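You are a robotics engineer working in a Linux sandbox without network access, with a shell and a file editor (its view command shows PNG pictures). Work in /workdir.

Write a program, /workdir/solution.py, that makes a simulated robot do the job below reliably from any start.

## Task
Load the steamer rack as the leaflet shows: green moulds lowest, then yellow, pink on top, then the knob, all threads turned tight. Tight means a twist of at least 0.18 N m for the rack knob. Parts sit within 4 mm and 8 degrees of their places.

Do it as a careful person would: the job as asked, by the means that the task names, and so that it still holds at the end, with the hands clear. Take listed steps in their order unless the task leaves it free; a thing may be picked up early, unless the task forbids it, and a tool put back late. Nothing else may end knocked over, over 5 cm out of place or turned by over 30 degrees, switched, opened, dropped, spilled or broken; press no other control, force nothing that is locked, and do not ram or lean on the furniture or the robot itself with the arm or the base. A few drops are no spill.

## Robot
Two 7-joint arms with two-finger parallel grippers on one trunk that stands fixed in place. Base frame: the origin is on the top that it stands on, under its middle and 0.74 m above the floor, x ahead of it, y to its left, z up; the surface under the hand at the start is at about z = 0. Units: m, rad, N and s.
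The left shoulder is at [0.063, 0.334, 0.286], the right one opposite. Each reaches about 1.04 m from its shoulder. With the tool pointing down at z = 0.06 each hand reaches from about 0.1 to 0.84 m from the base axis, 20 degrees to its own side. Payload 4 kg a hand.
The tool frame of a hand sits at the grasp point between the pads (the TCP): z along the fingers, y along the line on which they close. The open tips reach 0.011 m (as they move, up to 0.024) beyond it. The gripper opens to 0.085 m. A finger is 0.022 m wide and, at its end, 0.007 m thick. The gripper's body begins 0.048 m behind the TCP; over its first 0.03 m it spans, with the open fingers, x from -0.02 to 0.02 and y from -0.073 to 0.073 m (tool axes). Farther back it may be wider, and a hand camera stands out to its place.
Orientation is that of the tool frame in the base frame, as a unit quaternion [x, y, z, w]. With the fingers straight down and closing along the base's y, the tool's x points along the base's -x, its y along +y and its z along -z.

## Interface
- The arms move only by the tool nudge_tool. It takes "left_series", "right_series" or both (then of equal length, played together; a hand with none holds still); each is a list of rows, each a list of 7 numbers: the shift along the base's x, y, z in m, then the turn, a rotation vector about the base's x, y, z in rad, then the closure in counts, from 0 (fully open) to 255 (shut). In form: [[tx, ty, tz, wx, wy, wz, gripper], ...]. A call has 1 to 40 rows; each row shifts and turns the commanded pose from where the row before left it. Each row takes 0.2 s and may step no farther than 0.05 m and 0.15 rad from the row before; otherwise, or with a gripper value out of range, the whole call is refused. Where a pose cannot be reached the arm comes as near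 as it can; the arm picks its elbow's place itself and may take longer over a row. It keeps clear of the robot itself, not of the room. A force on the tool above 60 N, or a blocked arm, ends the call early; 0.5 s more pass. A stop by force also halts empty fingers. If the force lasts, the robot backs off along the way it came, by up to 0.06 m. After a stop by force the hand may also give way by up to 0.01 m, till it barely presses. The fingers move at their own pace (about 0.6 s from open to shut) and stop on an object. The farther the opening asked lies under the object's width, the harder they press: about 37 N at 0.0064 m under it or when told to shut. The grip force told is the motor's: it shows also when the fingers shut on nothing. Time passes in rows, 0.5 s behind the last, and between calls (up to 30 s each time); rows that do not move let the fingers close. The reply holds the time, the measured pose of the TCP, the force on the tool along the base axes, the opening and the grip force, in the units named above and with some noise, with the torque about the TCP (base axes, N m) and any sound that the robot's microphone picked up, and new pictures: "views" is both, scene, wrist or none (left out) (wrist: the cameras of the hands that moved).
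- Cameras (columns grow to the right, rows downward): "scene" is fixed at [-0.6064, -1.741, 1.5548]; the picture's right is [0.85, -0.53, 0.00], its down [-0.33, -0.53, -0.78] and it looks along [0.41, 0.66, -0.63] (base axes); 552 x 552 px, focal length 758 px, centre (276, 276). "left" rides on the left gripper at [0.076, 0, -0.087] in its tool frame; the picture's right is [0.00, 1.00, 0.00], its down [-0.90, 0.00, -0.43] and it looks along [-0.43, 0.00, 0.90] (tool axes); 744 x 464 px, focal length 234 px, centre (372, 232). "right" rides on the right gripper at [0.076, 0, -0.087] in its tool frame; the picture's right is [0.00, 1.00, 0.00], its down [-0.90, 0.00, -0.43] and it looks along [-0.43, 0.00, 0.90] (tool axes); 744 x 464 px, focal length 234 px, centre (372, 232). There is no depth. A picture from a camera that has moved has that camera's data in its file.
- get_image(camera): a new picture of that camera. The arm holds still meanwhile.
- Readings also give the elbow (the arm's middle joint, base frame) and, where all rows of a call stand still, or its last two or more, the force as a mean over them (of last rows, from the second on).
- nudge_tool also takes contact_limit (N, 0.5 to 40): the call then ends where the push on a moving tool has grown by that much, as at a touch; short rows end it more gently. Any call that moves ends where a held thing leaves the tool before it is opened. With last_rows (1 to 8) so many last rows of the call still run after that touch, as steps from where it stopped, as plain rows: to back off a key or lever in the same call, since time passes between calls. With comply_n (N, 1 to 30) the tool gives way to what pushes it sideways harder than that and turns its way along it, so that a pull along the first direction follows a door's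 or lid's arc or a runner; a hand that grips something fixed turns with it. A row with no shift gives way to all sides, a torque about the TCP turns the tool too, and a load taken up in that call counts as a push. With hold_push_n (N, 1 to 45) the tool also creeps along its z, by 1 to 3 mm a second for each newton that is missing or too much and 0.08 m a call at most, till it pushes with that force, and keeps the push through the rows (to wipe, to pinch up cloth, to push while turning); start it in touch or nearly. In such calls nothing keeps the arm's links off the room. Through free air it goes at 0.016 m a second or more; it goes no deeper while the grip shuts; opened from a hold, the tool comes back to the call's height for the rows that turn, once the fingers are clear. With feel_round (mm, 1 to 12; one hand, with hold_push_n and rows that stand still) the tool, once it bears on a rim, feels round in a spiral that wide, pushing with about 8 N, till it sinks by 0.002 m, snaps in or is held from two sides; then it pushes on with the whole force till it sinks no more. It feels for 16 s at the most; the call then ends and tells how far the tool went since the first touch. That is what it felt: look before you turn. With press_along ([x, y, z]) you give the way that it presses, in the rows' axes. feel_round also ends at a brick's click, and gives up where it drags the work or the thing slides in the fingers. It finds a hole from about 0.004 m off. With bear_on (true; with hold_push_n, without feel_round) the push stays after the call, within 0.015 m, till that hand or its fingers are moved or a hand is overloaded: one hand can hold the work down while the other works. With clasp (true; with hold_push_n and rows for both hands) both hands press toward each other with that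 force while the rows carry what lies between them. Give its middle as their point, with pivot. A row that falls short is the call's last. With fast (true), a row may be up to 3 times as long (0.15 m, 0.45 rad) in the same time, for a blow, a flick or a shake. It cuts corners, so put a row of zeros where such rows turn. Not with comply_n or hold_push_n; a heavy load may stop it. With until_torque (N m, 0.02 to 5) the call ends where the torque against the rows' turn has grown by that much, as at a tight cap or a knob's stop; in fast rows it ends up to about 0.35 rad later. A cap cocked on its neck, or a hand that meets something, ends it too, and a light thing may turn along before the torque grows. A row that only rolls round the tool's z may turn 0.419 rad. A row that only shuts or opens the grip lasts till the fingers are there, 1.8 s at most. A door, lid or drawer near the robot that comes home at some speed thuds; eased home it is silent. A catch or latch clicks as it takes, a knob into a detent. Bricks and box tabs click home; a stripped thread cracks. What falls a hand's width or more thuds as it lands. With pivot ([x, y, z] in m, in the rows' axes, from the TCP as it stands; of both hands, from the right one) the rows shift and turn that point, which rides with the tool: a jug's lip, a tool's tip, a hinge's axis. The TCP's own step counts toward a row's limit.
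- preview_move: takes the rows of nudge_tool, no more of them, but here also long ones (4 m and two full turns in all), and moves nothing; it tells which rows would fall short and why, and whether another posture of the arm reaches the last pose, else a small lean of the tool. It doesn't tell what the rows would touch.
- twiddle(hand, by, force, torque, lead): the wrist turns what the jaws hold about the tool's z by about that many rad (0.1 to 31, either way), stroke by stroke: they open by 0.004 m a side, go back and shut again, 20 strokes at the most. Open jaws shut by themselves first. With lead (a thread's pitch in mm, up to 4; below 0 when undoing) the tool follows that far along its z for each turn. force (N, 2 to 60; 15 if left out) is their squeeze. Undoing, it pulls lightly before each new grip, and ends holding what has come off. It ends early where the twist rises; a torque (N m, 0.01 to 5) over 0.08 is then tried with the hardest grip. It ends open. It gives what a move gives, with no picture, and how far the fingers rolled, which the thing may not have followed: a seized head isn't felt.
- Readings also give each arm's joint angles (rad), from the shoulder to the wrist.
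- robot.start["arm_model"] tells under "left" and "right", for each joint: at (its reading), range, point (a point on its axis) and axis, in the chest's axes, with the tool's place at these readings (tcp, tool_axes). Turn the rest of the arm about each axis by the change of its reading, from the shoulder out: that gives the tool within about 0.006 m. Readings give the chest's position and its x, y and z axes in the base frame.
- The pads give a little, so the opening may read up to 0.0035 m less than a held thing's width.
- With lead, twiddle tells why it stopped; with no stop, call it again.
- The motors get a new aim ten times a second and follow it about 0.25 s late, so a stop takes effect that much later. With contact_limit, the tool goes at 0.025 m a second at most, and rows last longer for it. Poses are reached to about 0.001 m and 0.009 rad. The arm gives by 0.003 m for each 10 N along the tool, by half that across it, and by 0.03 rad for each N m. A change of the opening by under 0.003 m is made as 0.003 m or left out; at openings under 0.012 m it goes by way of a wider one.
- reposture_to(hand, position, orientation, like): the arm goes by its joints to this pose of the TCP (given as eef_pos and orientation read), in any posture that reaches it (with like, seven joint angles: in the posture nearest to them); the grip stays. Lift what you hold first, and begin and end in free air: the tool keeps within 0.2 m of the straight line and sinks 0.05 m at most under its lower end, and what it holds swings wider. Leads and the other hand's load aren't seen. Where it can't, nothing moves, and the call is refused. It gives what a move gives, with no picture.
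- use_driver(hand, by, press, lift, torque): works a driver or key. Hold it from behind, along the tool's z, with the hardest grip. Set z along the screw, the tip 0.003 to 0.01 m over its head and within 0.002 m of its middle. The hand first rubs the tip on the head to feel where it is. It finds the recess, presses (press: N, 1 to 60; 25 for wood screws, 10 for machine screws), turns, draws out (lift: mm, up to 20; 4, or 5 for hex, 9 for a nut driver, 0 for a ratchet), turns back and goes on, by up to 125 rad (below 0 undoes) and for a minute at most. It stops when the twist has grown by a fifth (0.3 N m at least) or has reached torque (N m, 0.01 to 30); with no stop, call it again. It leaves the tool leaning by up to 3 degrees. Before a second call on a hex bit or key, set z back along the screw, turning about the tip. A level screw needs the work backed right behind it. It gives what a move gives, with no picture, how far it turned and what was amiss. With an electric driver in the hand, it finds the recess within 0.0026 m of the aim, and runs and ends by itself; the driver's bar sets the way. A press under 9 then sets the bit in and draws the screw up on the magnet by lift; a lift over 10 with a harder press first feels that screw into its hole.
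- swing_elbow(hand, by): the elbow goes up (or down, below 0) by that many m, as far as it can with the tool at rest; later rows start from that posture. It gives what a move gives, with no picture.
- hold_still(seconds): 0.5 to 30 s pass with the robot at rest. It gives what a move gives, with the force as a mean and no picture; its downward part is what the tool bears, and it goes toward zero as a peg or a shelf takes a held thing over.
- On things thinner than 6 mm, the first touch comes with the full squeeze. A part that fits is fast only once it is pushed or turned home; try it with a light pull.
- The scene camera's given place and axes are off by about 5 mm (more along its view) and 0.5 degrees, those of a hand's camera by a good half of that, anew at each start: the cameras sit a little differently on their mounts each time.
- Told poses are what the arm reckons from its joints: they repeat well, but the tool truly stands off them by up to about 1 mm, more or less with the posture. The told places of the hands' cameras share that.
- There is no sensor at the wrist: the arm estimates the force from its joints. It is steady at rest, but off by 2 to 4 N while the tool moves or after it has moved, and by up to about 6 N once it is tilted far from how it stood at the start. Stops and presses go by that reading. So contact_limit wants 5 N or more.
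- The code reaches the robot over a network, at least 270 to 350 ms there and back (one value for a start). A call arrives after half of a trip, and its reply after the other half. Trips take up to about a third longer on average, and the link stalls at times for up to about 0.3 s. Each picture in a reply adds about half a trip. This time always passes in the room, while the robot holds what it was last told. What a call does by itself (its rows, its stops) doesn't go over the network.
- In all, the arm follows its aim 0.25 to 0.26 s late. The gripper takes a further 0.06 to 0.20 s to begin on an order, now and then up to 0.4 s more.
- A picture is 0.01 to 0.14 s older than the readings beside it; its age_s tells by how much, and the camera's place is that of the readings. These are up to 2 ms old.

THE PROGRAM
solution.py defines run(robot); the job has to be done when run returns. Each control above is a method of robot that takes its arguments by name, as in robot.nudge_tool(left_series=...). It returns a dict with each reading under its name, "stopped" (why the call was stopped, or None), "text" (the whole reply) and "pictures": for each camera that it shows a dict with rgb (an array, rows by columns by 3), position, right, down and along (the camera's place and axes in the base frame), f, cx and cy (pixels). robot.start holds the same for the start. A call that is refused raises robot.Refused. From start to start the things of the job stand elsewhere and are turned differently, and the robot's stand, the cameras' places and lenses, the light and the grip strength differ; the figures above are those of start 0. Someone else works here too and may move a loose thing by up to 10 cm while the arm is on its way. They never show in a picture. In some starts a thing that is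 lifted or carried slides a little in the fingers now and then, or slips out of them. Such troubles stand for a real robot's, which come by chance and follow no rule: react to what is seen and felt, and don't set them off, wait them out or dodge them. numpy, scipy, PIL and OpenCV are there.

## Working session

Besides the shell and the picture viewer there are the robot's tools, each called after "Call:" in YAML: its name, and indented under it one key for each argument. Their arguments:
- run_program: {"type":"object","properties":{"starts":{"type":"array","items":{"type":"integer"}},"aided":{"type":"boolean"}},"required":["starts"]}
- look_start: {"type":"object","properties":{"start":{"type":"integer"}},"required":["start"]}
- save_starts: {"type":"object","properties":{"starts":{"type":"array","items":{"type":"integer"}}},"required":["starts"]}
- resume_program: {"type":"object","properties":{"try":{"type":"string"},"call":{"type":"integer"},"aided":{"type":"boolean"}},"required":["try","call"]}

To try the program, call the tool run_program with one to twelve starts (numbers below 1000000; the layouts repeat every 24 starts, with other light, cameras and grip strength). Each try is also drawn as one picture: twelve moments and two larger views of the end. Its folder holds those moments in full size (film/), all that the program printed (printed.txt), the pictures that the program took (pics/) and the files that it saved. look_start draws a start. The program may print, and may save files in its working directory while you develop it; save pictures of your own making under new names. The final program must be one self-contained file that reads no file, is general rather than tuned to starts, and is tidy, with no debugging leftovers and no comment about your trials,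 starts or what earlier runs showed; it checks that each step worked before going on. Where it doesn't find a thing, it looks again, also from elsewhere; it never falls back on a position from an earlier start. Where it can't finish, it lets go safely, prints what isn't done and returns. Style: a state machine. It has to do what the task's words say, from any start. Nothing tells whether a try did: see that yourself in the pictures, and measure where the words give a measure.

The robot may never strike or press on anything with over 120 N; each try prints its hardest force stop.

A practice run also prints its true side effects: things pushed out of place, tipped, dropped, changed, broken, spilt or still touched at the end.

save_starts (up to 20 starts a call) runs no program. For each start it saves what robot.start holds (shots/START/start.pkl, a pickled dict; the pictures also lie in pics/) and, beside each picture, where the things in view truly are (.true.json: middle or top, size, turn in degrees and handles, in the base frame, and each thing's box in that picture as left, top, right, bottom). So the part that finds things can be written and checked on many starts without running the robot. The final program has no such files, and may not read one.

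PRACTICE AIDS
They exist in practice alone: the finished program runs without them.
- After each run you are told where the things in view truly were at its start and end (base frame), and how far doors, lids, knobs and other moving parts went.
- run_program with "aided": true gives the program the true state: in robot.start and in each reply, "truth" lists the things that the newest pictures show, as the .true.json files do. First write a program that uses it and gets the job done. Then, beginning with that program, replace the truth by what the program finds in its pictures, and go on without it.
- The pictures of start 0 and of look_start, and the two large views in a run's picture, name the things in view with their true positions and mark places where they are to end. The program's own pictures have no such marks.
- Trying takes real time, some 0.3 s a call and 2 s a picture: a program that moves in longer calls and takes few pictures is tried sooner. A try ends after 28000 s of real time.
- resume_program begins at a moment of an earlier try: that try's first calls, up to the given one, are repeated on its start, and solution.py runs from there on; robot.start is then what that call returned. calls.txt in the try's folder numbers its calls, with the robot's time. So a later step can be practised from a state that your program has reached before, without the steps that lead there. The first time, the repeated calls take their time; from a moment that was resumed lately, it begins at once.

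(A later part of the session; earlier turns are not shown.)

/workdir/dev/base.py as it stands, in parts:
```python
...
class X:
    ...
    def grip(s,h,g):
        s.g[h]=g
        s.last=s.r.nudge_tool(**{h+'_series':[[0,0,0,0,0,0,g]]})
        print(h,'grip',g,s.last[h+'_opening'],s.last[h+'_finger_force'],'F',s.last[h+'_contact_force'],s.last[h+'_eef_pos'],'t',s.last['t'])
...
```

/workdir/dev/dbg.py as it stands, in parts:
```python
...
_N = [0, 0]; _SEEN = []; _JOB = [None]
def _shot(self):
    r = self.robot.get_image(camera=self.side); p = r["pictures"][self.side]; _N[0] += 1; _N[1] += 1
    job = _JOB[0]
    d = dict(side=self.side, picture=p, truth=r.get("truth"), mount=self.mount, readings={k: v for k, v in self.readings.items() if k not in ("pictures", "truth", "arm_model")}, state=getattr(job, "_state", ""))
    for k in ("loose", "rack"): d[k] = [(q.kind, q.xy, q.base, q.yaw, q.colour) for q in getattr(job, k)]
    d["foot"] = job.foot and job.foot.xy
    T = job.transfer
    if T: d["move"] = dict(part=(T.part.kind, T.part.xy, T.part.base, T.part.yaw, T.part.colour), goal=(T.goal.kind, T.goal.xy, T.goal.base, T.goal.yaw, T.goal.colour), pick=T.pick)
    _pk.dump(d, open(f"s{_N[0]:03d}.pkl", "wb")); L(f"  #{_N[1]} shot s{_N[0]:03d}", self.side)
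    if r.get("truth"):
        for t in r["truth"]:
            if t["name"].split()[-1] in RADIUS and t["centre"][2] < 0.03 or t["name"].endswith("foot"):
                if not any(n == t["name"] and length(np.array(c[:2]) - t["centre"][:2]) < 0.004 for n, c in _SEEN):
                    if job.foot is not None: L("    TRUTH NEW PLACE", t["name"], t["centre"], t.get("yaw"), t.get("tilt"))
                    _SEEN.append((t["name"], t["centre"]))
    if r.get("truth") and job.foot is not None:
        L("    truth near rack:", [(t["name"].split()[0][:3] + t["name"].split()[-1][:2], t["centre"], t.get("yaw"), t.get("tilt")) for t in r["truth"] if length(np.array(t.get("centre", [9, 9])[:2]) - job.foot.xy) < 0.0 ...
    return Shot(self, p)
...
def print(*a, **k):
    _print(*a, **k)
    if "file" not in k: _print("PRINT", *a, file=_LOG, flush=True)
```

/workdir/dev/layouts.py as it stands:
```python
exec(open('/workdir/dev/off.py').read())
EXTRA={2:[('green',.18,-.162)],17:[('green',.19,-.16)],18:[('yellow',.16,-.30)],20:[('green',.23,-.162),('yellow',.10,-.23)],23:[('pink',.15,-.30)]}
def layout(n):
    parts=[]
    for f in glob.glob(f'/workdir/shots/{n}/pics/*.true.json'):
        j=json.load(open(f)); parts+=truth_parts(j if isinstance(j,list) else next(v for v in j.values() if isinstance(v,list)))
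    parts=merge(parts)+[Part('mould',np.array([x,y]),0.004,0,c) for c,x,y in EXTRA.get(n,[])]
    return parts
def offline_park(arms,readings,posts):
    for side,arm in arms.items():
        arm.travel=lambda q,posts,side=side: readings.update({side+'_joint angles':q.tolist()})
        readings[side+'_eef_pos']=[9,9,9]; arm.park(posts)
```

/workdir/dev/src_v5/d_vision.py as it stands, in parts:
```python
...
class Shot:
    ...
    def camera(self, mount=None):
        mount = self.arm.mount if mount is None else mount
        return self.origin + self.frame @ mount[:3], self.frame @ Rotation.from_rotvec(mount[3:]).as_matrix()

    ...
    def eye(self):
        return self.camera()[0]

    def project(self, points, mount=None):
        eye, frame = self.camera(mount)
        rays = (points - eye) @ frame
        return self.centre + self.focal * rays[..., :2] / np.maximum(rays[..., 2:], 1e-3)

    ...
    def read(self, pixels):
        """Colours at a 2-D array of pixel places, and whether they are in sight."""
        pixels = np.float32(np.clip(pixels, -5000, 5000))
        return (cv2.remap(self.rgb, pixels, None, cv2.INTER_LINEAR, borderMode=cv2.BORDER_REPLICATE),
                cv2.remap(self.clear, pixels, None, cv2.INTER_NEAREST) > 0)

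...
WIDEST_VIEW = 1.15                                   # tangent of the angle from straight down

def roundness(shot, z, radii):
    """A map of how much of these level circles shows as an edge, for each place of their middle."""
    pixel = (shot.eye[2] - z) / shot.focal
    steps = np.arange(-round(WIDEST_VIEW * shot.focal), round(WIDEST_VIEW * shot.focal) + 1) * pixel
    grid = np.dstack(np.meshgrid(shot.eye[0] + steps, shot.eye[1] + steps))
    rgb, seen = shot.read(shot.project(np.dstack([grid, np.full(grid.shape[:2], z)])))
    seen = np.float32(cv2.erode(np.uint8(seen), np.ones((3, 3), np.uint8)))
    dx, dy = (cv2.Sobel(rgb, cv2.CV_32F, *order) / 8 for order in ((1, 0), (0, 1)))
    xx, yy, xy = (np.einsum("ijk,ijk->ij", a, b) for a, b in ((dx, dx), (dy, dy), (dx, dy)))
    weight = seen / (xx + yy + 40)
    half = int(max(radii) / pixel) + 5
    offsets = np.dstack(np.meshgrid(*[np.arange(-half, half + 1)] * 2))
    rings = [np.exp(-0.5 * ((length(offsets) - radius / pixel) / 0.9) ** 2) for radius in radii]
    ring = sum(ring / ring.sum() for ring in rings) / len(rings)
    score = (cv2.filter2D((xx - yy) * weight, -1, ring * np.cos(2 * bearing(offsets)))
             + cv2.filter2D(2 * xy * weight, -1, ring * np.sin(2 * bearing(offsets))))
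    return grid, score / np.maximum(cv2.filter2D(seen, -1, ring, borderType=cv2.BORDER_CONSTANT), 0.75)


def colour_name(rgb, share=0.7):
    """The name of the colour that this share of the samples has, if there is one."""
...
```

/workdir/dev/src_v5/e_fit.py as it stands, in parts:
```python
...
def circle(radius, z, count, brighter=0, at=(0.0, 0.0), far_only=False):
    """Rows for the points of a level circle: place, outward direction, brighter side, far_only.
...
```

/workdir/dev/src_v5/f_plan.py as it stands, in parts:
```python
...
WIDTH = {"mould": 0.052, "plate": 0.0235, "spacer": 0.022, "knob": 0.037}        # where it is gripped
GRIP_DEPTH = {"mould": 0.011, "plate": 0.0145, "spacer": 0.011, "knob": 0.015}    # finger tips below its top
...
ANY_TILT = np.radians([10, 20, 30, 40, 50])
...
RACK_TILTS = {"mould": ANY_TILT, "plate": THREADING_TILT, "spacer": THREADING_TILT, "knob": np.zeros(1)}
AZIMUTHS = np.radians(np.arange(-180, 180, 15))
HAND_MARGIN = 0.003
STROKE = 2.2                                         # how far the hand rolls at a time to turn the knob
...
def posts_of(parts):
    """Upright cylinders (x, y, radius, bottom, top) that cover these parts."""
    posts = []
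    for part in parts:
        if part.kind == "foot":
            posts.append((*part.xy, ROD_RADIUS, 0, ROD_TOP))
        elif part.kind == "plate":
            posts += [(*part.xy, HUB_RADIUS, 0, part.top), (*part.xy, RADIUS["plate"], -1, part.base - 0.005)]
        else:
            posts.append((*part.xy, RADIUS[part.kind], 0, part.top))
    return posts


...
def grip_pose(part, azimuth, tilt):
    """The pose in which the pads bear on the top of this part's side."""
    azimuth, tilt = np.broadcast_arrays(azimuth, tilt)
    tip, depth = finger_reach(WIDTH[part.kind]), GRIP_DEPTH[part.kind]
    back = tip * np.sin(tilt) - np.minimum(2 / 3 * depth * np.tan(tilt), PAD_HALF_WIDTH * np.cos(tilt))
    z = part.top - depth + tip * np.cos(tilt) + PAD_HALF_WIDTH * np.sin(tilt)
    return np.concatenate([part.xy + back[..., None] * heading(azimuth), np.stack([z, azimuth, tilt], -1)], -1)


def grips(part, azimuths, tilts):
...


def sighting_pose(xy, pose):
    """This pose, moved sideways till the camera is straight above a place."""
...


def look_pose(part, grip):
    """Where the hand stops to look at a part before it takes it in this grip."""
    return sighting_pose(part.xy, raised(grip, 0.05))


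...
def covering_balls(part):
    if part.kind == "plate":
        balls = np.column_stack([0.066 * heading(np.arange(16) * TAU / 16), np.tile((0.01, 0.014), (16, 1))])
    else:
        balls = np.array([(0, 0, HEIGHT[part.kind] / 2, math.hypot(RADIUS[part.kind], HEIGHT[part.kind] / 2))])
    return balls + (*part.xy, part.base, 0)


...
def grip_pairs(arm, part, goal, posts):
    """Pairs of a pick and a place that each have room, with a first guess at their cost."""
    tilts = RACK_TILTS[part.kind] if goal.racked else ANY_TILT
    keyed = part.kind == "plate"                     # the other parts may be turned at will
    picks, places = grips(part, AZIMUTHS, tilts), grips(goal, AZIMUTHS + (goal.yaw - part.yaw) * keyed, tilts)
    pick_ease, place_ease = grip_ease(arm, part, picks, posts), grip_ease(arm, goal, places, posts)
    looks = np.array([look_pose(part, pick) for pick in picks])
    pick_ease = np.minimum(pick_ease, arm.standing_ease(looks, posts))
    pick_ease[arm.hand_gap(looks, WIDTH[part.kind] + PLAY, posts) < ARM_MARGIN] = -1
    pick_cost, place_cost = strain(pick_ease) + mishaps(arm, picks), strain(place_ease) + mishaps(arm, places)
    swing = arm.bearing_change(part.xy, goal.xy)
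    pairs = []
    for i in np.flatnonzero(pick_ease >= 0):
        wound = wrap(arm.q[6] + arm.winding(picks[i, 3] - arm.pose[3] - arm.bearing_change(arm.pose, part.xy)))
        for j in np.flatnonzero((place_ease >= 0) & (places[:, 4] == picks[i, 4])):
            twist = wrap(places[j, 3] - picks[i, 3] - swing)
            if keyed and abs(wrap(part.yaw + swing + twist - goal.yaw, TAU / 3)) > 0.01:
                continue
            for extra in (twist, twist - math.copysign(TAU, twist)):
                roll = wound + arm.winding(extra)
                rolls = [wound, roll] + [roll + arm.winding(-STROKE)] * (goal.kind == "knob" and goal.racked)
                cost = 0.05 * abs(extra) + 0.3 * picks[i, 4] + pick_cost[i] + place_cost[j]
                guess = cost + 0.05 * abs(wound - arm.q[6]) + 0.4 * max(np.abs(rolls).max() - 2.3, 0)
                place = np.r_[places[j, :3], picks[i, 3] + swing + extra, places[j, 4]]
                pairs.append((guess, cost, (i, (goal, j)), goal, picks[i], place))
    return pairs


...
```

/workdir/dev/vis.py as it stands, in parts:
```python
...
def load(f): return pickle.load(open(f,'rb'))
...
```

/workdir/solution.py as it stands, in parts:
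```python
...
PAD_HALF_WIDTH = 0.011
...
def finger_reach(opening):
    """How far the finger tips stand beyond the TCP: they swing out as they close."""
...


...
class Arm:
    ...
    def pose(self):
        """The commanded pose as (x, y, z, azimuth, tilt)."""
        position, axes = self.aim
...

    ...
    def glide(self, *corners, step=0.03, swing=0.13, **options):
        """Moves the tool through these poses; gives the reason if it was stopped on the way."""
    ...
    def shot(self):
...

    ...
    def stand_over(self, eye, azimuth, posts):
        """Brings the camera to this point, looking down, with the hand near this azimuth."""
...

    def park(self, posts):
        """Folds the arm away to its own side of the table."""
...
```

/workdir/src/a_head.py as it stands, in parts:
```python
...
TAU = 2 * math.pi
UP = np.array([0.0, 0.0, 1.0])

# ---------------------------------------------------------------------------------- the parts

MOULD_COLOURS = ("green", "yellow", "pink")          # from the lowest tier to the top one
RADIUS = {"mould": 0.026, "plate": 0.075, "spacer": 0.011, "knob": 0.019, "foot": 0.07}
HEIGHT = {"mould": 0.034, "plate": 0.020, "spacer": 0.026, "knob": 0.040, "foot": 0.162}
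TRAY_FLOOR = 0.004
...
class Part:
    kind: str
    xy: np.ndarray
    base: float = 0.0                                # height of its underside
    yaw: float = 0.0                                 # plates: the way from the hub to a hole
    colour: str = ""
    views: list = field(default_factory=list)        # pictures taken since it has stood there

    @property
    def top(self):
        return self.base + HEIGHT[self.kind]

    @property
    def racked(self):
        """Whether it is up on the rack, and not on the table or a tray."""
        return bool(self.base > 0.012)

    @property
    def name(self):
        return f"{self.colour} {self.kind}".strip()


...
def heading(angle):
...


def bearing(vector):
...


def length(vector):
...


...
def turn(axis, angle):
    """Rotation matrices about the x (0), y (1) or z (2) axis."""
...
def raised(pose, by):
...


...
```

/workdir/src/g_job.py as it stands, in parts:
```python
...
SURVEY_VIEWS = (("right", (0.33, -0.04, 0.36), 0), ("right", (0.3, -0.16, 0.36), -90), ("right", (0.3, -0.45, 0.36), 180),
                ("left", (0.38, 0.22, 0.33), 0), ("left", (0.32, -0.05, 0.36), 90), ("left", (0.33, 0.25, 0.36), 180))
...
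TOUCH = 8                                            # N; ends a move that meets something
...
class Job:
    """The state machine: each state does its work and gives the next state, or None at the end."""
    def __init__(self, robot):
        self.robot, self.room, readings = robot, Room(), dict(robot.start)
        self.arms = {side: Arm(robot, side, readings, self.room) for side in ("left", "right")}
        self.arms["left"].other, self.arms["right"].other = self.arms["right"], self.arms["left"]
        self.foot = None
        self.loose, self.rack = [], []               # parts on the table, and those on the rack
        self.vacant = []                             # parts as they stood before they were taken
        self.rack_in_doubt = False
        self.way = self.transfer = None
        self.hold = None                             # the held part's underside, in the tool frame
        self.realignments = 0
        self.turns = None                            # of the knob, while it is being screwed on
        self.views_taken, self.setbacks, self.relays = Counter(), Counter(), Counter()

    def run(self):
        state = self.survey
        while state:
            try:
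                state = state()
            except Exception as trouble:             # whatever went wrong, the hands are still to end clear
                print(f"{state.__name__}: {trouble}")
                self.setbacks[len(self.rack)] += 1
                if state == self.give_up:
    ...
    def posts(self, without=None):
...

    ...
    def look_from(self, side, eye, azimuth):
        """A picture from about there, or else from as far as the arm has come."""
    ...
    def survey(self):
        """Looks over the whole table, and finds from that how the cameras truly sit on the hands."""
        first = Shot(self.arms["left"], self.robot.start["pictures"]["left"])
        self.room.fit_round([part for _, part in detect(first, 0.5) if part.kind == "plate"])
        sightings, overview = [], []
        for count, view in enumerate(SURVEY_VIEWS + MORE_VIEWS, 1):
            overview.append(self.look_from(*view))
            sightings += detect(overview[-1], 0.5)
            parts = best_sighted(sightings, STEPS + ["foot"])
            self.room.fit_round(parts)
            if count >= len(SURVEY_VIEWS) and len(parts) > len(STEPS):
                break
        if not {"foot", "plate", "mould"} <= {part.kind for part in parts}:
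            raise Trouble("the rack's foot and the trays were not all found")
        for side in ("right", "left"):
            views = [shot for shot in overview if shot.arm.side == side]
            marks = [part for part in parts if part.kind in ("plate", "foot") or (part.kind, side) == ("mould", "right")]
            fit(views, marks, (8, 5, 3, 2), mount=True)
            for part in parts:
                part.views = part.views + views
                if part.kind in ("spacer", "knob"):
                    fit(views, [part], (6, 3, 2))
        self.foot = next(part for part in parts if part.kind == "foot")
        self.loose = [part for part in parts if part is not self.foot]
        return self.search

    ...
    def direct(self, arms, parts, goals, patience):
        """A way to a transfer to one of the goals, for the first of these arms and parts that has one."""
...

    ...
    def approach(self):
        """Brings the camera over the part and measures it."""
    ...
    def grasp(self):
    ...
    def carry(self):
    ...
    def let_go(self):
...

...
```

View /workdir/pics/z.png

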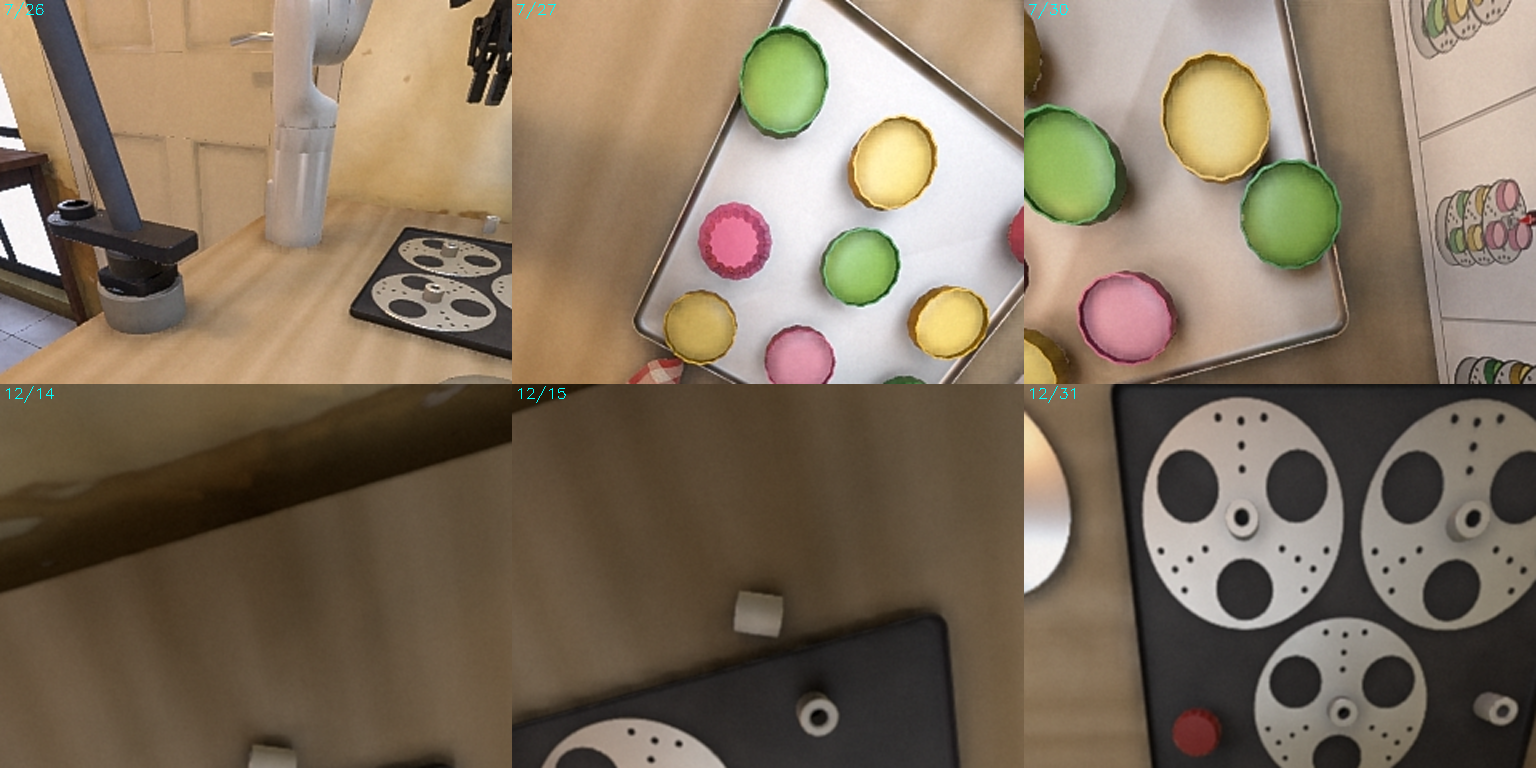

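```bash
cd /workdir && cat dev/off.py; cat > /tmp/p.py <<'E'
exec(open('/workdir/dev/layouts.py').read())
def P(pic,pts):
    F=np.column_stack([pic[k] for k in('right','down','along')]); r=(pts-np.array(pic['position']))@F; return np.array([pic['cx'],pic['cy']])-.5+pic['f']*r[:,:2]/r[:,2:]
ims=[]
PROF={'mould':((0.018,0),(0.0225,0.019),(0.026,0.019),(0.026,0.034)),'knob':((.011,0),(.011,.02),(.019,.02),(.019,.04))}
def add(f,kind,pick,u=None):
    s=pickle.load(open(f,'rb')); pic=s['picture']; t=pick([x for x in s['truth'] if x['name'].endswith(kind)]); c=np.array(t['centre'])
    u=np.array([0,0,1.]) if u is None else u; e=np.linalg.svd(u[None])[2][1:]
    p=P(pic,c[None])[0].round().astype(int); w=int(.04*234/length(c-pic['position'])*1.1); im=np.asarray(pic['rgb'])[max(p[1]-w,0):p[1]+w,max(p[0]-w,0):p[0]+w,::-1]; k=400/(2*w)
    im=cv2.resize(im,None,fx=k,fy=k,interpolation=cv2.INTER_CUBIC); im=cv2.copyMakeBorder(im,0,410-im.shape[0],0,410-im.shape[1],0); im=cv2.convertScaleAbs(im,alpha=1.4)
    for r,h in PROF[kind]:
        q=(P(pic,c+u*(h-HEIGHT[kind]/2)+r*heading(np.arange(24)*TAU/24)@e)-[max(p[0]-w,0),max(p[1]-w,0)]+.5)*k
        for a in q: cv2.circle(im,tuple(np.int32(a)),1,(255,255,0),-1)
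    ims.append(im)
add('/workdir/runs/029_start58/s052.pkl','knob',lambda l:l[0])
best=[]
for f in glob.glob('/workdir/runs/029_start*/s0[0-3]*.pkl')[::2]:
    s=pickle.load(open(f,'rb')); pic=s['picture']
    for x in s['truth']:
        if x['name'].endswith('knob'):
            d=np.array(x['centre'])-pic['position']; p=P(pic,np.array([x['centre']]))[0]
            if 60<p[0]<690 and 50<p[1]<250 and length(d[:2])>-1.1*d[2]: best.append((length(d),f))
for _,f in sorted(best)[:3]: add(f,'knob',lambda l:l[0])
for n in (53,55):
  for sg in (1,):
    az=math.radians(float(sys.argv[1])); add(f'/workdir/runs/029_start58/s0{n}.pkl','mould',lambda l:max(l,key=lambda x:x['tilt']),np.r_[heading(az),.05])
cv2.imwrite('/workdir/pics/z.png',np.vstack([np.hstack(ims[i:i+3]) for i in (0,3)]))
E
rm -f pics/z.png; OMP_NUM_THREADS=1 python3 /tmp/p.py -125
```

```text
"""offline helpers: load the sources, make arms from saved readings"""
import glob, pickle, sys, os, json, time
for f in sorted(glob.glob('/workdir/src/*.py')): exec(compile(open(f).read(), f, 'exec'))
np.set_printoptions(precision=3, suppress=True, linewidth=220)
class FakeRobot:
    class Refused(Exception): pass
    def __init__(s, n): s.start = pickle.load(open(f'/workdir/shots/{n%24}/start.pkl', 'rb'))
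def make_arms(n):
    robot = FakeRobot(n); room = Room(); readings = dict(robot.start)
    arms = {s: Arm(robot, s, readings, room) for s in ("left", "right")}
    arms["left"].other, arms["right"].other = arms["right"], arms["left"]
    return arms, readings, room
KINDS = {'foot':'foot','plate':'plate','mould':'mould','spacer':'spacer','knob':'knob'}
def truth_parts(truth):
    out = []
    for t in truth:
        k = t['name'].split()[-1]
        if k in KINDS:
            c = t['centre']; col = t['name'].split()[0] if k == 'mould' else ''
            out.append(Part(k, np.array(c[:2]), round(c[2] - HEIGHT[k] / 2, 4), math.radians(t['yaw'] + 90), col))
    return out
def merge(parts):
    out = []
    for p in parts:
        if not any(p.kind == o.kind and length(p.xy - o.xy) < 0.01 for o in out): out.append(p)
    return out
def load_survey(d):
    n = int(d.rstrip('/').split('start')[-1]); arms, readings, room = make_arms(n)
    shots = []; truth = []
    for v in pickle.load(open(d + '/survey.pkl', 'rb')):
        readings.update(v['readings']); s = Shot(arms[v['side']], v['picture']); s.i = v['i']; s.raw = v['picture']['rgb']; shots.append(s); truth += truth_parts(v['truth'] or [])
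    return arms, shots, merge(truth)
def load_shot(d, n):
    k = int(d.rstrip('/').split('start')[-1]); arms, readings, room = make_arms(k)
    v = pickle.load(open(f'{d}/s{n:03d}.pkl', 'rb')); readings.update(v['readings']); arm = arms[v['side']]; arm.mount = v['mount']
    v['rack'] = [Part(*a) for a in v['rack']]; v['loose'] = [Part(*a) for a in v['loose']]
    return Shot(arm, v['picture']), v
```

View /workdir/pics/z.png

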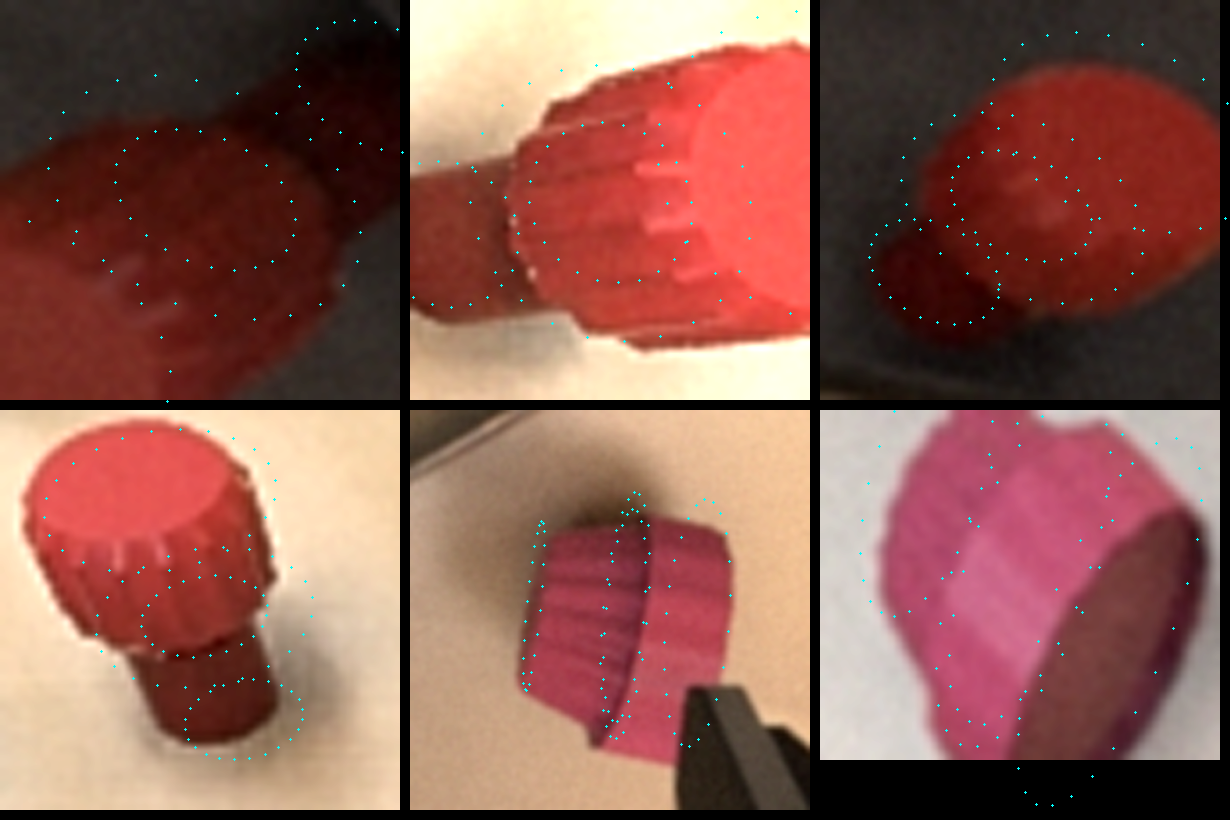

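```bash
cd /workdir && python3 - <<'E'
def sub(p,a,b,n=1):
    s=open(p).read(); assert s.count(a)==n,(p,a,s.count(a)); open(p,'w').write(s.replace(a,b))
A,D,E_,F,G='src/a_head.py','src/d_vision.py','src/e_fit.py','src/f_plan.py','src/g_job.py'
sub(A,'''    yaw: float = 0.0                                 # plates: the way from the hub to a hole
    colour: str = ""
''','''    yaw: float = 0.0                                 # the way from a plate's hub to a hole, or to a lying part's top
    colour: str = ""
    tip: float = 0.0                                 # by how much it has fallen over
''')
sub(A,'''        return self.base + HEIGHT[self.kind]

''','''        return self.base + (2 * RADIUS[self.kind] if self.lying else HEIGHT[self.kind])

    @property
    def lying(self):
        """Whether it is on its side; its place is then the middle of its widest piece."""
        return 0 < self.tip < math.pi

''')
sub(D,'''def roundness(shot, z, radii):
    """A map of how much of these level circles shows as an edge, for each place of their middle."""
    pixel = (shot.eye[2] - z) / shot.focal
    steps = np.arange(-round(WIDEST_VIEW * shot.focal), round(WIDEST_VIEW * shot.focal) + 1) * pixel
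    grid = np.dstack(np.meshgrid(shot.eye[0] + steps, shot.eye[1] + steps))
    rgb, seen = shot.read(shot.project(np.dstack([grid, np.full(grid.shape[:2], z)])))
    seen = np.float32(cv2.erode(np.uint8(seen), np.ones((3, 3), np.uint8)))
    dx, dy = (cv2.Sobel(rgb, cv2.CV_32F, *order) / 8 for order in ((1, 0), (0, 1)))
    xx, yy, xy = (np.einsum("ijk,ijk->ij", a, b) for a, b in ((dx, dx), (dy, dy), (dx, dy)))
    weight = seen / (xx + yy + 40)
    half = int(max(radii) / pixel) + 5
    offsets = np.dstack(np.meshgrid(*[np.arange(-half, half + 1)] * 2))
    rings = [np.exp(-0.5 * ((length(offsets) - radius / pixel) / 0.9) ** 2) for radius in radii]
    ring = sum(ring / ring.sum() for ring in rings) / len(rings)
    score = (cv2.filter2D((xx - yy) * weight, -1, ring * np.cos(2 * bearing(offsets)))
             + cv2.filter2D(2 * xy * weight, -1, ring * np.sin(2 * bearing(offsets))))
    return grid, score / np.maximum(cv2.filter2D(seen, -1, ring, borderType=cv2.BORDER_CONSTANT), 0.75)
''','''def slopes(image):
    return np.stack([cv2.Sobel(image, cv2.CV_32F, *order) / 8 for order in ((1, 0), (0, 1))], -1)


def square(half):
    return np.dstack(np.meshgrid(*[np.arange(-half, half + 1)] * 2))


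class EdgeMap:
    """A picture's edges as they lie on a level plane, in a square round a place."""

    def __init__(self, shot, middle, z, reach):
        self.pixel = (shot.eye[2] - z) / shot.focal
        self.grid = middle + self.pixel * square(round(reach / self.pixel))
        self.rgb, seen = shot.read(shot.project(np.dstack([self.grid, np.full(self.grid.shape[:2], z)])))
        self.seen = np.float32(cv2.erode(np.uint8(seen), np.ones((3, 3), np.uint8)))
        dx, dy = np.moveaxis(slopes(self.rgb), -1, 0)
        xx, yy, xy = (np.einsum("ijk,ijk->ij", a, b) for a, b in ((dx, dx), (dy, dy), (dx, dy)))
        self.straight, self.slanting = np.array([xx - yy, 2 * xy]) * self.seen / (xx + yy + 40)

    def match(self, weight, across):
        """For each place, how much shows there of an outline, given by its weight and the way across it."""
        weight = weight / weight.sum()
        score = (cv2.filter2D(self.straight, -1, weight * np.cos(2 * bearing(across)))
                 + cv2.filter2D(self.slanting, -1, weight * np.sin(2 * bearing(across))))
        return score / np.maximum(cv2.filter2D(self.seen, -1, weight, borderType=cv2.BORDER_CONSTANT), 0.75)


def roundness(shot, z, radii):
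    """A map of how much of these level circles shows as an edge, for each place of their middle."""
    edges = EdgeMap(shot, shot.eye[:2], z, WIDEST_VIEW * (shot.eye[2] - z))
    offsets = square(int(max(radii) / edges.pixel) + 5)
    rings = [np.exp(-0.5 * ((length(offsets) - radius / edges.pixel) / 0.9) ** 2) for radius in radii]
    return edges.grid, edges.match(sum(ring / ring.sum() for ring in rings), offsets)
''')
open('src/e_tip.py','w').write('''# ------------------------------------------------------------------------ parts that have fallen

PROFILE = {"mould": ((0.018, -0.0265), (0.0225, -0.0075), (0.0252, -0.0075), (0.0252, 0.0075)),
           "knob": ((0.011, -0.031), (0.011, -0.011), (0.0155, -0.011), (0.0185, 0.005), (0.016, 0.009)),
           "spacer": ((0.011, -0.013), (0.011, 0.013))}      # radius and height of its circles, from where it is widest
ON_ITS_SIDE = {"mould": np.radians([90, 68]), "knob": np.radians([85, 68]), "spacer": np.radians([90])}
TILE = 0.05                                          # within a square this wide a part keeps its outline


def attitudes(part):
    """The part in all the ways in which it can come to rest at its place."""
    standing = [(0.0, 0.0)] + [(math.pi, 0.0)] * (part.kind != "spacer")
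    return [replace(part, tip=tip, yaw=yaw) for tip, yaw in (*standing, *product(ON_ITS_SIDE[part.kind], AZIMUTHS))]


def drawing(part, eye, z, pixel):
    """The part as it shows from the eye on a level plane, with the end that faces the eye in a second shade."""
    frame, around = turn(2, part.yaw) @ turn(1, part.tip), heading(np.arange(24) * TAU / 24)
    rings = np.array([np.c_[radius * around, np.full(24, height)] for radius, height in PROFILE[part.kind]]) @ frame.T
    rays = rings + (*part.xy, part.base - rings[..., 2].min()) - eye
    points = (eye[:2] + rays[..., :2] * (z - eye[2]) / rays[..., 2:] - part.xy) / pixel
    half = int(np.abs(points).max()) + 4
    canvas, points = np.zeros((8 * half + 4,) * 2, np.uint8), np.int32(4 * (points + half + 0.5))
    for ends in zip(points, points[1:]):
        cv2.fillConvexPoly(canvas, cv2.convexHull(np.vstack(ends)), 200)
    for end, outward in ((0, -frame[:, 2]), (-1, frame[:, 2])):
        if rays[end, 0] @ outward < -0.3 * length(rays[end, 0]):
            cv2.fillConvexPoly(canvas, points[end], 100)
    return cv2.GaussianBlur(cv2.resize(np.float32(canvas) / 200, (2 * half + 1,) * 2, interpolation=cv2.INTER_AREA), (0, 0), 0.6)


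def sight_fallen(shot, part):
    """How well a part matches in its best attitude within half a tile of its place, and the part as it lies there."""
    z = RADIUS[part.kind]
    edges, best = EdgeMap(shot, part.xy, z, TILE / 2 + 2 * z + 0.01), (0.0, part)
    close = np.abs(edges.grid - part.xy).max(-1) <= TILE / 2 + edges.pixel
    for guess in attitudes(part) if edges.seen[close].any() else ():
        shape = drawing(guess, shot.eye, z, edges.pixel)
        score = edges.match(length(slopes(shape)), slopes(shape)) * close
        spot = np.unravel_index(score.argmax(), score.shape)
        if score[spot] > best[0]:
            rgb = cv2.getRectSubPix(edges.rgb, shape.shape, (float(spot[1]), float(spot[0])))
            inside, outside = rgb[shape > 0.45], rgb[(shape > 0) & (shape < 0.1)]
            if (np.median(inside) > 1.15 * np.median(outside) if part.kind == "spacer"
                    else colour_name(inside, share=0.5) == (part.colour or "pink")):
                best = score[spot], replace(guess, xy=edges.grid[spot])
    return best


def find_fallen(shot, part):
    """The same for a part that may lie anywhere below the camera."""
    places = TILE * square(4).reshape(-1, 2)
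    places = shot.eye[:2] + places[length(places) < 0.6 * shot.eye[2]]
    return max((sight_fallen(shot, replace(part, xy=xy)) for xy in places), key=lambda entry: entry[0])


''')
sub(F,'''AZIMUTHS = np.radians(np.arange(-180, 180, 15))
''','''TIPPING_TILTS = np.radians([-30, -20, -10]), np.radians([60])       # to turn a part over: at the pick, at the place
''')
sub(A,'''UP = np.array([0.0, 0.0, 1.0])
''','''UP = np.array([0.0, 0.0, 1.0])
AZIMUTHS = np.radians(np.arange(-180, 180, 15))
''')
sub(F,'''            posts.append((*part.xy, RADIUS[part.kind], 0, part.top))''','''            posts.append((*part.xy, RADIUS[part.kind] + 0.008 * part.lying, 0, part.top))''')
sub(F,'''    """The pose in which the pads bear on the top of this part's side."""
    azimuth, tilt = np.broadcast_arrays(azimuth, tilt)
    tip, depth = finger_reach(WIDTH[part.kind]), GRIP_DEPTH[part.kind]
    back = tip * np.sin(tilt) - np.minimum(2 / 3 * depth * np.tan(tilt), PAD_HALF_WIDTH * np.cos(tilt))
    z = part.top - depth + tip * np.cos(tilt) + PAD_HALF_WIDTH * np.sin(tilt)
''','''    """The pose in which the pads bear on this part where it is widest."""
    azimuth, tilt = np.broadcast_arrays(azimuth, tilt)
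    reach, depth, sine, cosine = finger_reach(WIDTH[part.kind]), GRIP_DEPTH[part.kind], np.sin(tilt), np.cos(tilt)
    widest = np.interp(part.tip, (0, math.pi / 2, math.pi), (HEIGHT[part.kind], RADIUS[part.kind], depth))
    back = reach * sine - np.minimum(2 / 3 * depth * sine / cosine, PAD_HALF_WIDTH * cosine)
    z = part.base + max(widest - depth, TRAY_FLOOR) + reach * cosine + PAD_HALF_WIDTH * np.abs(sine)
''')
sub(F,'''    return sighting_pose(part.xy, raised(grip, 0.05))''','''    return sighting_pose(part.xy, raised(np.r_[grip[:4], max(grip[4], 0)], 0.05))''')
sub(F,'''        balls = np.array([(0, 0, HEIGHT[part.kind] / 2, math.hypot(''','''        balls = np.array([(0, 0, (part.top - part.base) / 2, math.hypot(''')
sub(F,'''    tilts = RACK_TILTS[part.kind] if goal.racked else ANY_TILT
    keyed = part.kind == "plate"                     # the other parts may be turned at will
    picks, places = grips(part, AZIMUTHS, tilts), grips(goal, AZIMUTHS + (goal.yaw - part.yaw) * keyed, tilts)
''','''    keyed, tipping = part.kind == "plate", part.tip != goal.tip      # all but plates may be spun at will
    tilts = TIPPING_TILTS if tipping else [RACK_TILTS[part.kind] if goal.racked else ANY_TILT] * 2
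    picks = grips(part, [part.yaw + math.pi] if part.lying else AZIMUTHS, tilts[0])
    places = grips(goal, AZIMUTHS + (goal.yaw - part.yaw) * keyed, tilts[1])
''')
sub(F,'''(place_ease >= 0) & (places[:, 4] == picks[i, 4])):''','''(place_ease >= 0) & (tipping | (places[:, 4] == picks[i, 4]))):''')
sub(G,'''        self.realignments = 0
        return self.align

''','''        self.realignments = 0
        return self.align if move.part.tip == move.goal.tip else self.set_down

    def set_down(self):
        """Lowers a part that has been turned over by feel; how it comes to rest remains to be seen."""
        move = self.transfer
        move.arm.move(raised(move.place, 0.015))
        move.arm.glide(raised(move.place, -0.02), contact_limit=TOUCH)
        self.let_go()
        return self.search

''')
E
mv src/e_tip.py src/e_tip.py.tmp; mv src/e_tip.py.tmp src/e_tipped.py; ls src
cat > dev/e14.py <<'E'

def lay(job, part, rng):
    arms = [job.arms[s] for s in (("right", "left") if part.kind == "mould" else ("left", "right"))]
    arms[1].park(job.posts())
    goal = replace(part, tip=math.pi / 2)
    job.way = job.direct(arms[:1], [part], [goal], 20)
    if not job.way: print("no way", part.name); return
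    job.transfer = job.way.aim.purpose; arm = job.transfer.arm
    job.notice = lambda shot: False
    job.approach(); job.grasp(); job.carry(); job.set_down()
    del job.notice
    job._state = "laid " + part.name
    arm.shot()
    t = _pk.load(open(f"s{_N[0]:03d}.pkl", "rb"))["truth"]
    t = [x for x in t if x["name"].endswith(part.kind) and part.colour in x["name"]]
    t = min(t, key=lambda x: length(np.array(x["centre"][:2]) - part.xy), default=None)
    print(part.name, "from", part.xy.round(3), part.base.round(3), "az", round(math.degrees(arm.pose[3])), "->", t and (t["centre"], t["tilt"], t["yaw"]))
    return arm, t

def run(robot):
    job = Job(robot); job.survey(); rng = np.random.default_rng(int(abs(job.foot.xy[0]) * 1e6))
    todo = [p for p in job.loose if p.kind in ("spacer", "knob")]
    todo += [min((p for p in job.loose if p.colour == c), key=lambda p: p.xy[0]) for c in MOULD_COLOURS]
    for part in todo:
        try:
            r = lay(job, part, rng)
            if r and r[1]:
                arm, t = r
                job.loose.append(replace(part, xy=np.array(t["centre"][:2]), tip=1.5))
                for z, off in ((.19, .003), (.3, .05)):
                    arm.stand_over(np.r_[np.array(t["centre"][:2]) + rng.uniform(-off, off, 2), z], arm.pose[3], job.posts()); arm.shot()
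        except Trouble as e:
            print("trouble", part.name, e); job.let_go()
    job._state = "overview"
    for view in SURVEY_VIEWS: job.look_from(*view)
E
cat src/*.py dev/dbg.py dev/e14.py > solution.py; python3 -c "exec(open('dev/off.py').read())"
```

```text
a_head.py
b_kin.py
c_arm.py
d_vision.py
e_fit.py
e_tipped.py
f_plan.py
g_job.py
```

Call:
run_program:
  starts: [20,4]
  aided: true

```text
start 20: the program ran to its end; ended at 229 s after 88 calls; force stops 0; side effects: none; picture: runs/033_start20/film.png
truly, at the start (base frame, m): steamer rack foot middle [0.261, 0.006, 0.081], turned 17.0 degrees; steamer plate middle [0.258, 0.367, 0.014], turned -90.0 degrees; green cake mould middle [0.308, -0.24, 0.021], turned -90.0 degrees; green cake mould middle [0.386, -0.318, 0.021], turned -90.0 degrees; rack spacer middle [0.279, 0.511, 0.013], turned 95.0 degrees; steamer plate middle [0.258, 0.203, 0.014], turned -90.0 degrees; yellow cake mould middle [0.308, -0.162, 0.021], turned -90.0 degrees; yellow cake mould middle [0.407, -0.241, 0.021], turned -129.0 degrees; rack spacer middle [0.394, 0.384, 0.017], turned 87.0 degrees; steamer plate middle [0.399, 0.285, 0.014], turned -90.0 degrees; pink cake mould middle [0.23, -0.24, 0.021], turned -90.0 degrees; pink cake mould middle [0.308, -0.318, 0.021], turned -90.0 degrees; pink cake mould middle [0.386, -0.162, 0.021], turned -90.0 degrees; rack knob middle [0.384, 0.162, 0.024], turned -9.0 degrees; steamer leaflet middle [0.562, -0.32, 0.133], turned -91.0 degrees; mould tray middle [0.308, -0.24, 0.007], turned -90.0 degrees
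truly, at the end (base frame, m): steamer rack foot middle [0.261, 0.006, 0.081], turned 17.0 degrees; steamer plate middle [0.258, 0.367, 0.014], turned -90.0 degrees; green cake mould middle [0.308, -0.24, 0.021], turned -90.0 degrees; green cake mould middle [0.211, -0.154, 0.021], turned 153.0 degrees; green cake mould middle [0.386, -0.318, 0.021], turned -90.0 degrees; rack spacer middle [0.279, 0.511, 0.013], turned 95.0 degrees; steamer plate middle [0.258, 0.203, 0.014], turned -90.0 degrees; yellow cake mould middle [0.093, -0.225, 0.017], turned -176.0 degrees; yellow cake mould middle [0.308, -0.162, 0.021], turned -90.0 degrees; yellow cake mould middle [0.407, -0.241, 0.021], turned -129.0 degrees; rack spacer middle [0.392, 0.392, 0.014], turned 16.0 degrees; steamer plate middle [0.399, 0.285, 0.014], turned -90.0 degrees; pink cake mould middle [0.23, -0.24, 0.021], turned -90.0 degrees; pink cake mould middle [0.308, -0.318, 0.021], turned -90.0 degrees; pink cake mould middle [0.386, -0.162, 0.021], turned -90.0 degrees; rack knob middle [0.381, 0.176, 0.023], turned 0.0 degrees
knob from [0.384 0.16 ] 0.004 az -90 -> ([0.381, 0.176, 0.023], 90, 0.0)
spacer from [0.394 0.383] 0.003 az -75 -> ([0.392, 0.392, 0.014], 90, 16.0)
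no way spacer
no way green mould
no way yellow mould
no way pink mould

start 4: the program ran to its end; ended at 243 s after 83 calls; force stops 0; side effects: none; picture: runs/033_start4/film.png
truly, at the start (base frame, m): steamer rack foot middle [0.3, -0.139, 0.081], turned -94.0 degrees; steamer plate middle [0.251, 0.221, 0.014], turned -89.0 degrees; green cake mould middle [0.308, -0.39, 0.021], turned -90.0 degrees; green cake mould middle [0.216, -0.288, 0.021], turned 11.0 degrees; green cake mould middle [0.386, -0.468, 0.021], turned -90.0 degrees; rack spacer middle [0.406, 0.29, 0.017], turned 124.0 degrees; steamer plate middle [0.253, 0.057, 0.014], turned -89.0 degrees; yellow cake mould middle [0.063, -0.492, 0.017], turned -8.0 degrees; yellow cake mould middle [0.308, -0.312, 0.021], turned -90.0 degrees; yellow cake mould middle [0.386, -0.39, 0.021], turned -90.0 degrees; rack spacer middle [0.346, 0.354, 0.013], turned 1.0 degrees; steamer plate middle [0.393, 0.14, 0.014], turned -89.0 degrees; pink cake mould middle [0.23, -0.39, 0.021], turned -90.0 degrees; pink cake mould middle [0.308, -0.468, 0.021], turned -90.0 degrees; pink cake mould middle [0.386, -0.312, 0.021], turned -90.0 degrees; rack knob middle [0.425, -0.129, 0.02], turned 108.0 degrees
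truly, at the end (base frame, m): steamer rack foot middle [0.3, -0.139, 0.081], turned -94.0 degrees; steamer plate middle [0.251, 0.221, 0.014], turned -89.0 degrees; green cake mould middle [0.308, -0.39, 0.021], turned -90.0 degrees; green cake mould middle [0.216, -0.288, 0.021], turned 11.0 degrees; green cake mould middle [0.386, -0.468, 0.021], turned -90.0 degrees; rack spacer middle [0.409, 0.298, 0.02], turned 56.0 degrees; steamer plate middle [0.253, 0.057, 0.014], turned -89.0 degrees; yellow cake mould middle [0.063, -0.492, 0.017], turned -8.0 degrees; yellow cake mould middle [0.308, -0.312, 0.021], turned -90.0 degrees; yellow cake mould middle [0.386, -0.39, 0.021], turned -90.0 degrees; rack spacer middle [0.346, 0.354, 0.013], turned 1.0 degrees; steamer plate middle [0.393, 0.14, 0.014], turned -89.0 degrees; pink cake mould middle [0.23, -0.39, 0.021], turned -90.0 degrees; pink cake mould middle [0.308, -0.468, 0.021], turned -90.0 degrees; pink cake mould middle [0.386, -0.312, 0.021], turned -90.0 degrees; rack knob middle [0.435, -0.117, 0.019], turned 135.0 degrees
spacer from [0.405 0.289] 0.003 az -120 -> ([0.409, 0.298, 0.02], 118, 56.0)
knob from [ 0.423 -0.131] 0.002 az -135 -> ([0.435, -0.117, 0.019], 90, 135.0)
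no way spacer
no way green mould
no way yellow mould
no way pink mould
```

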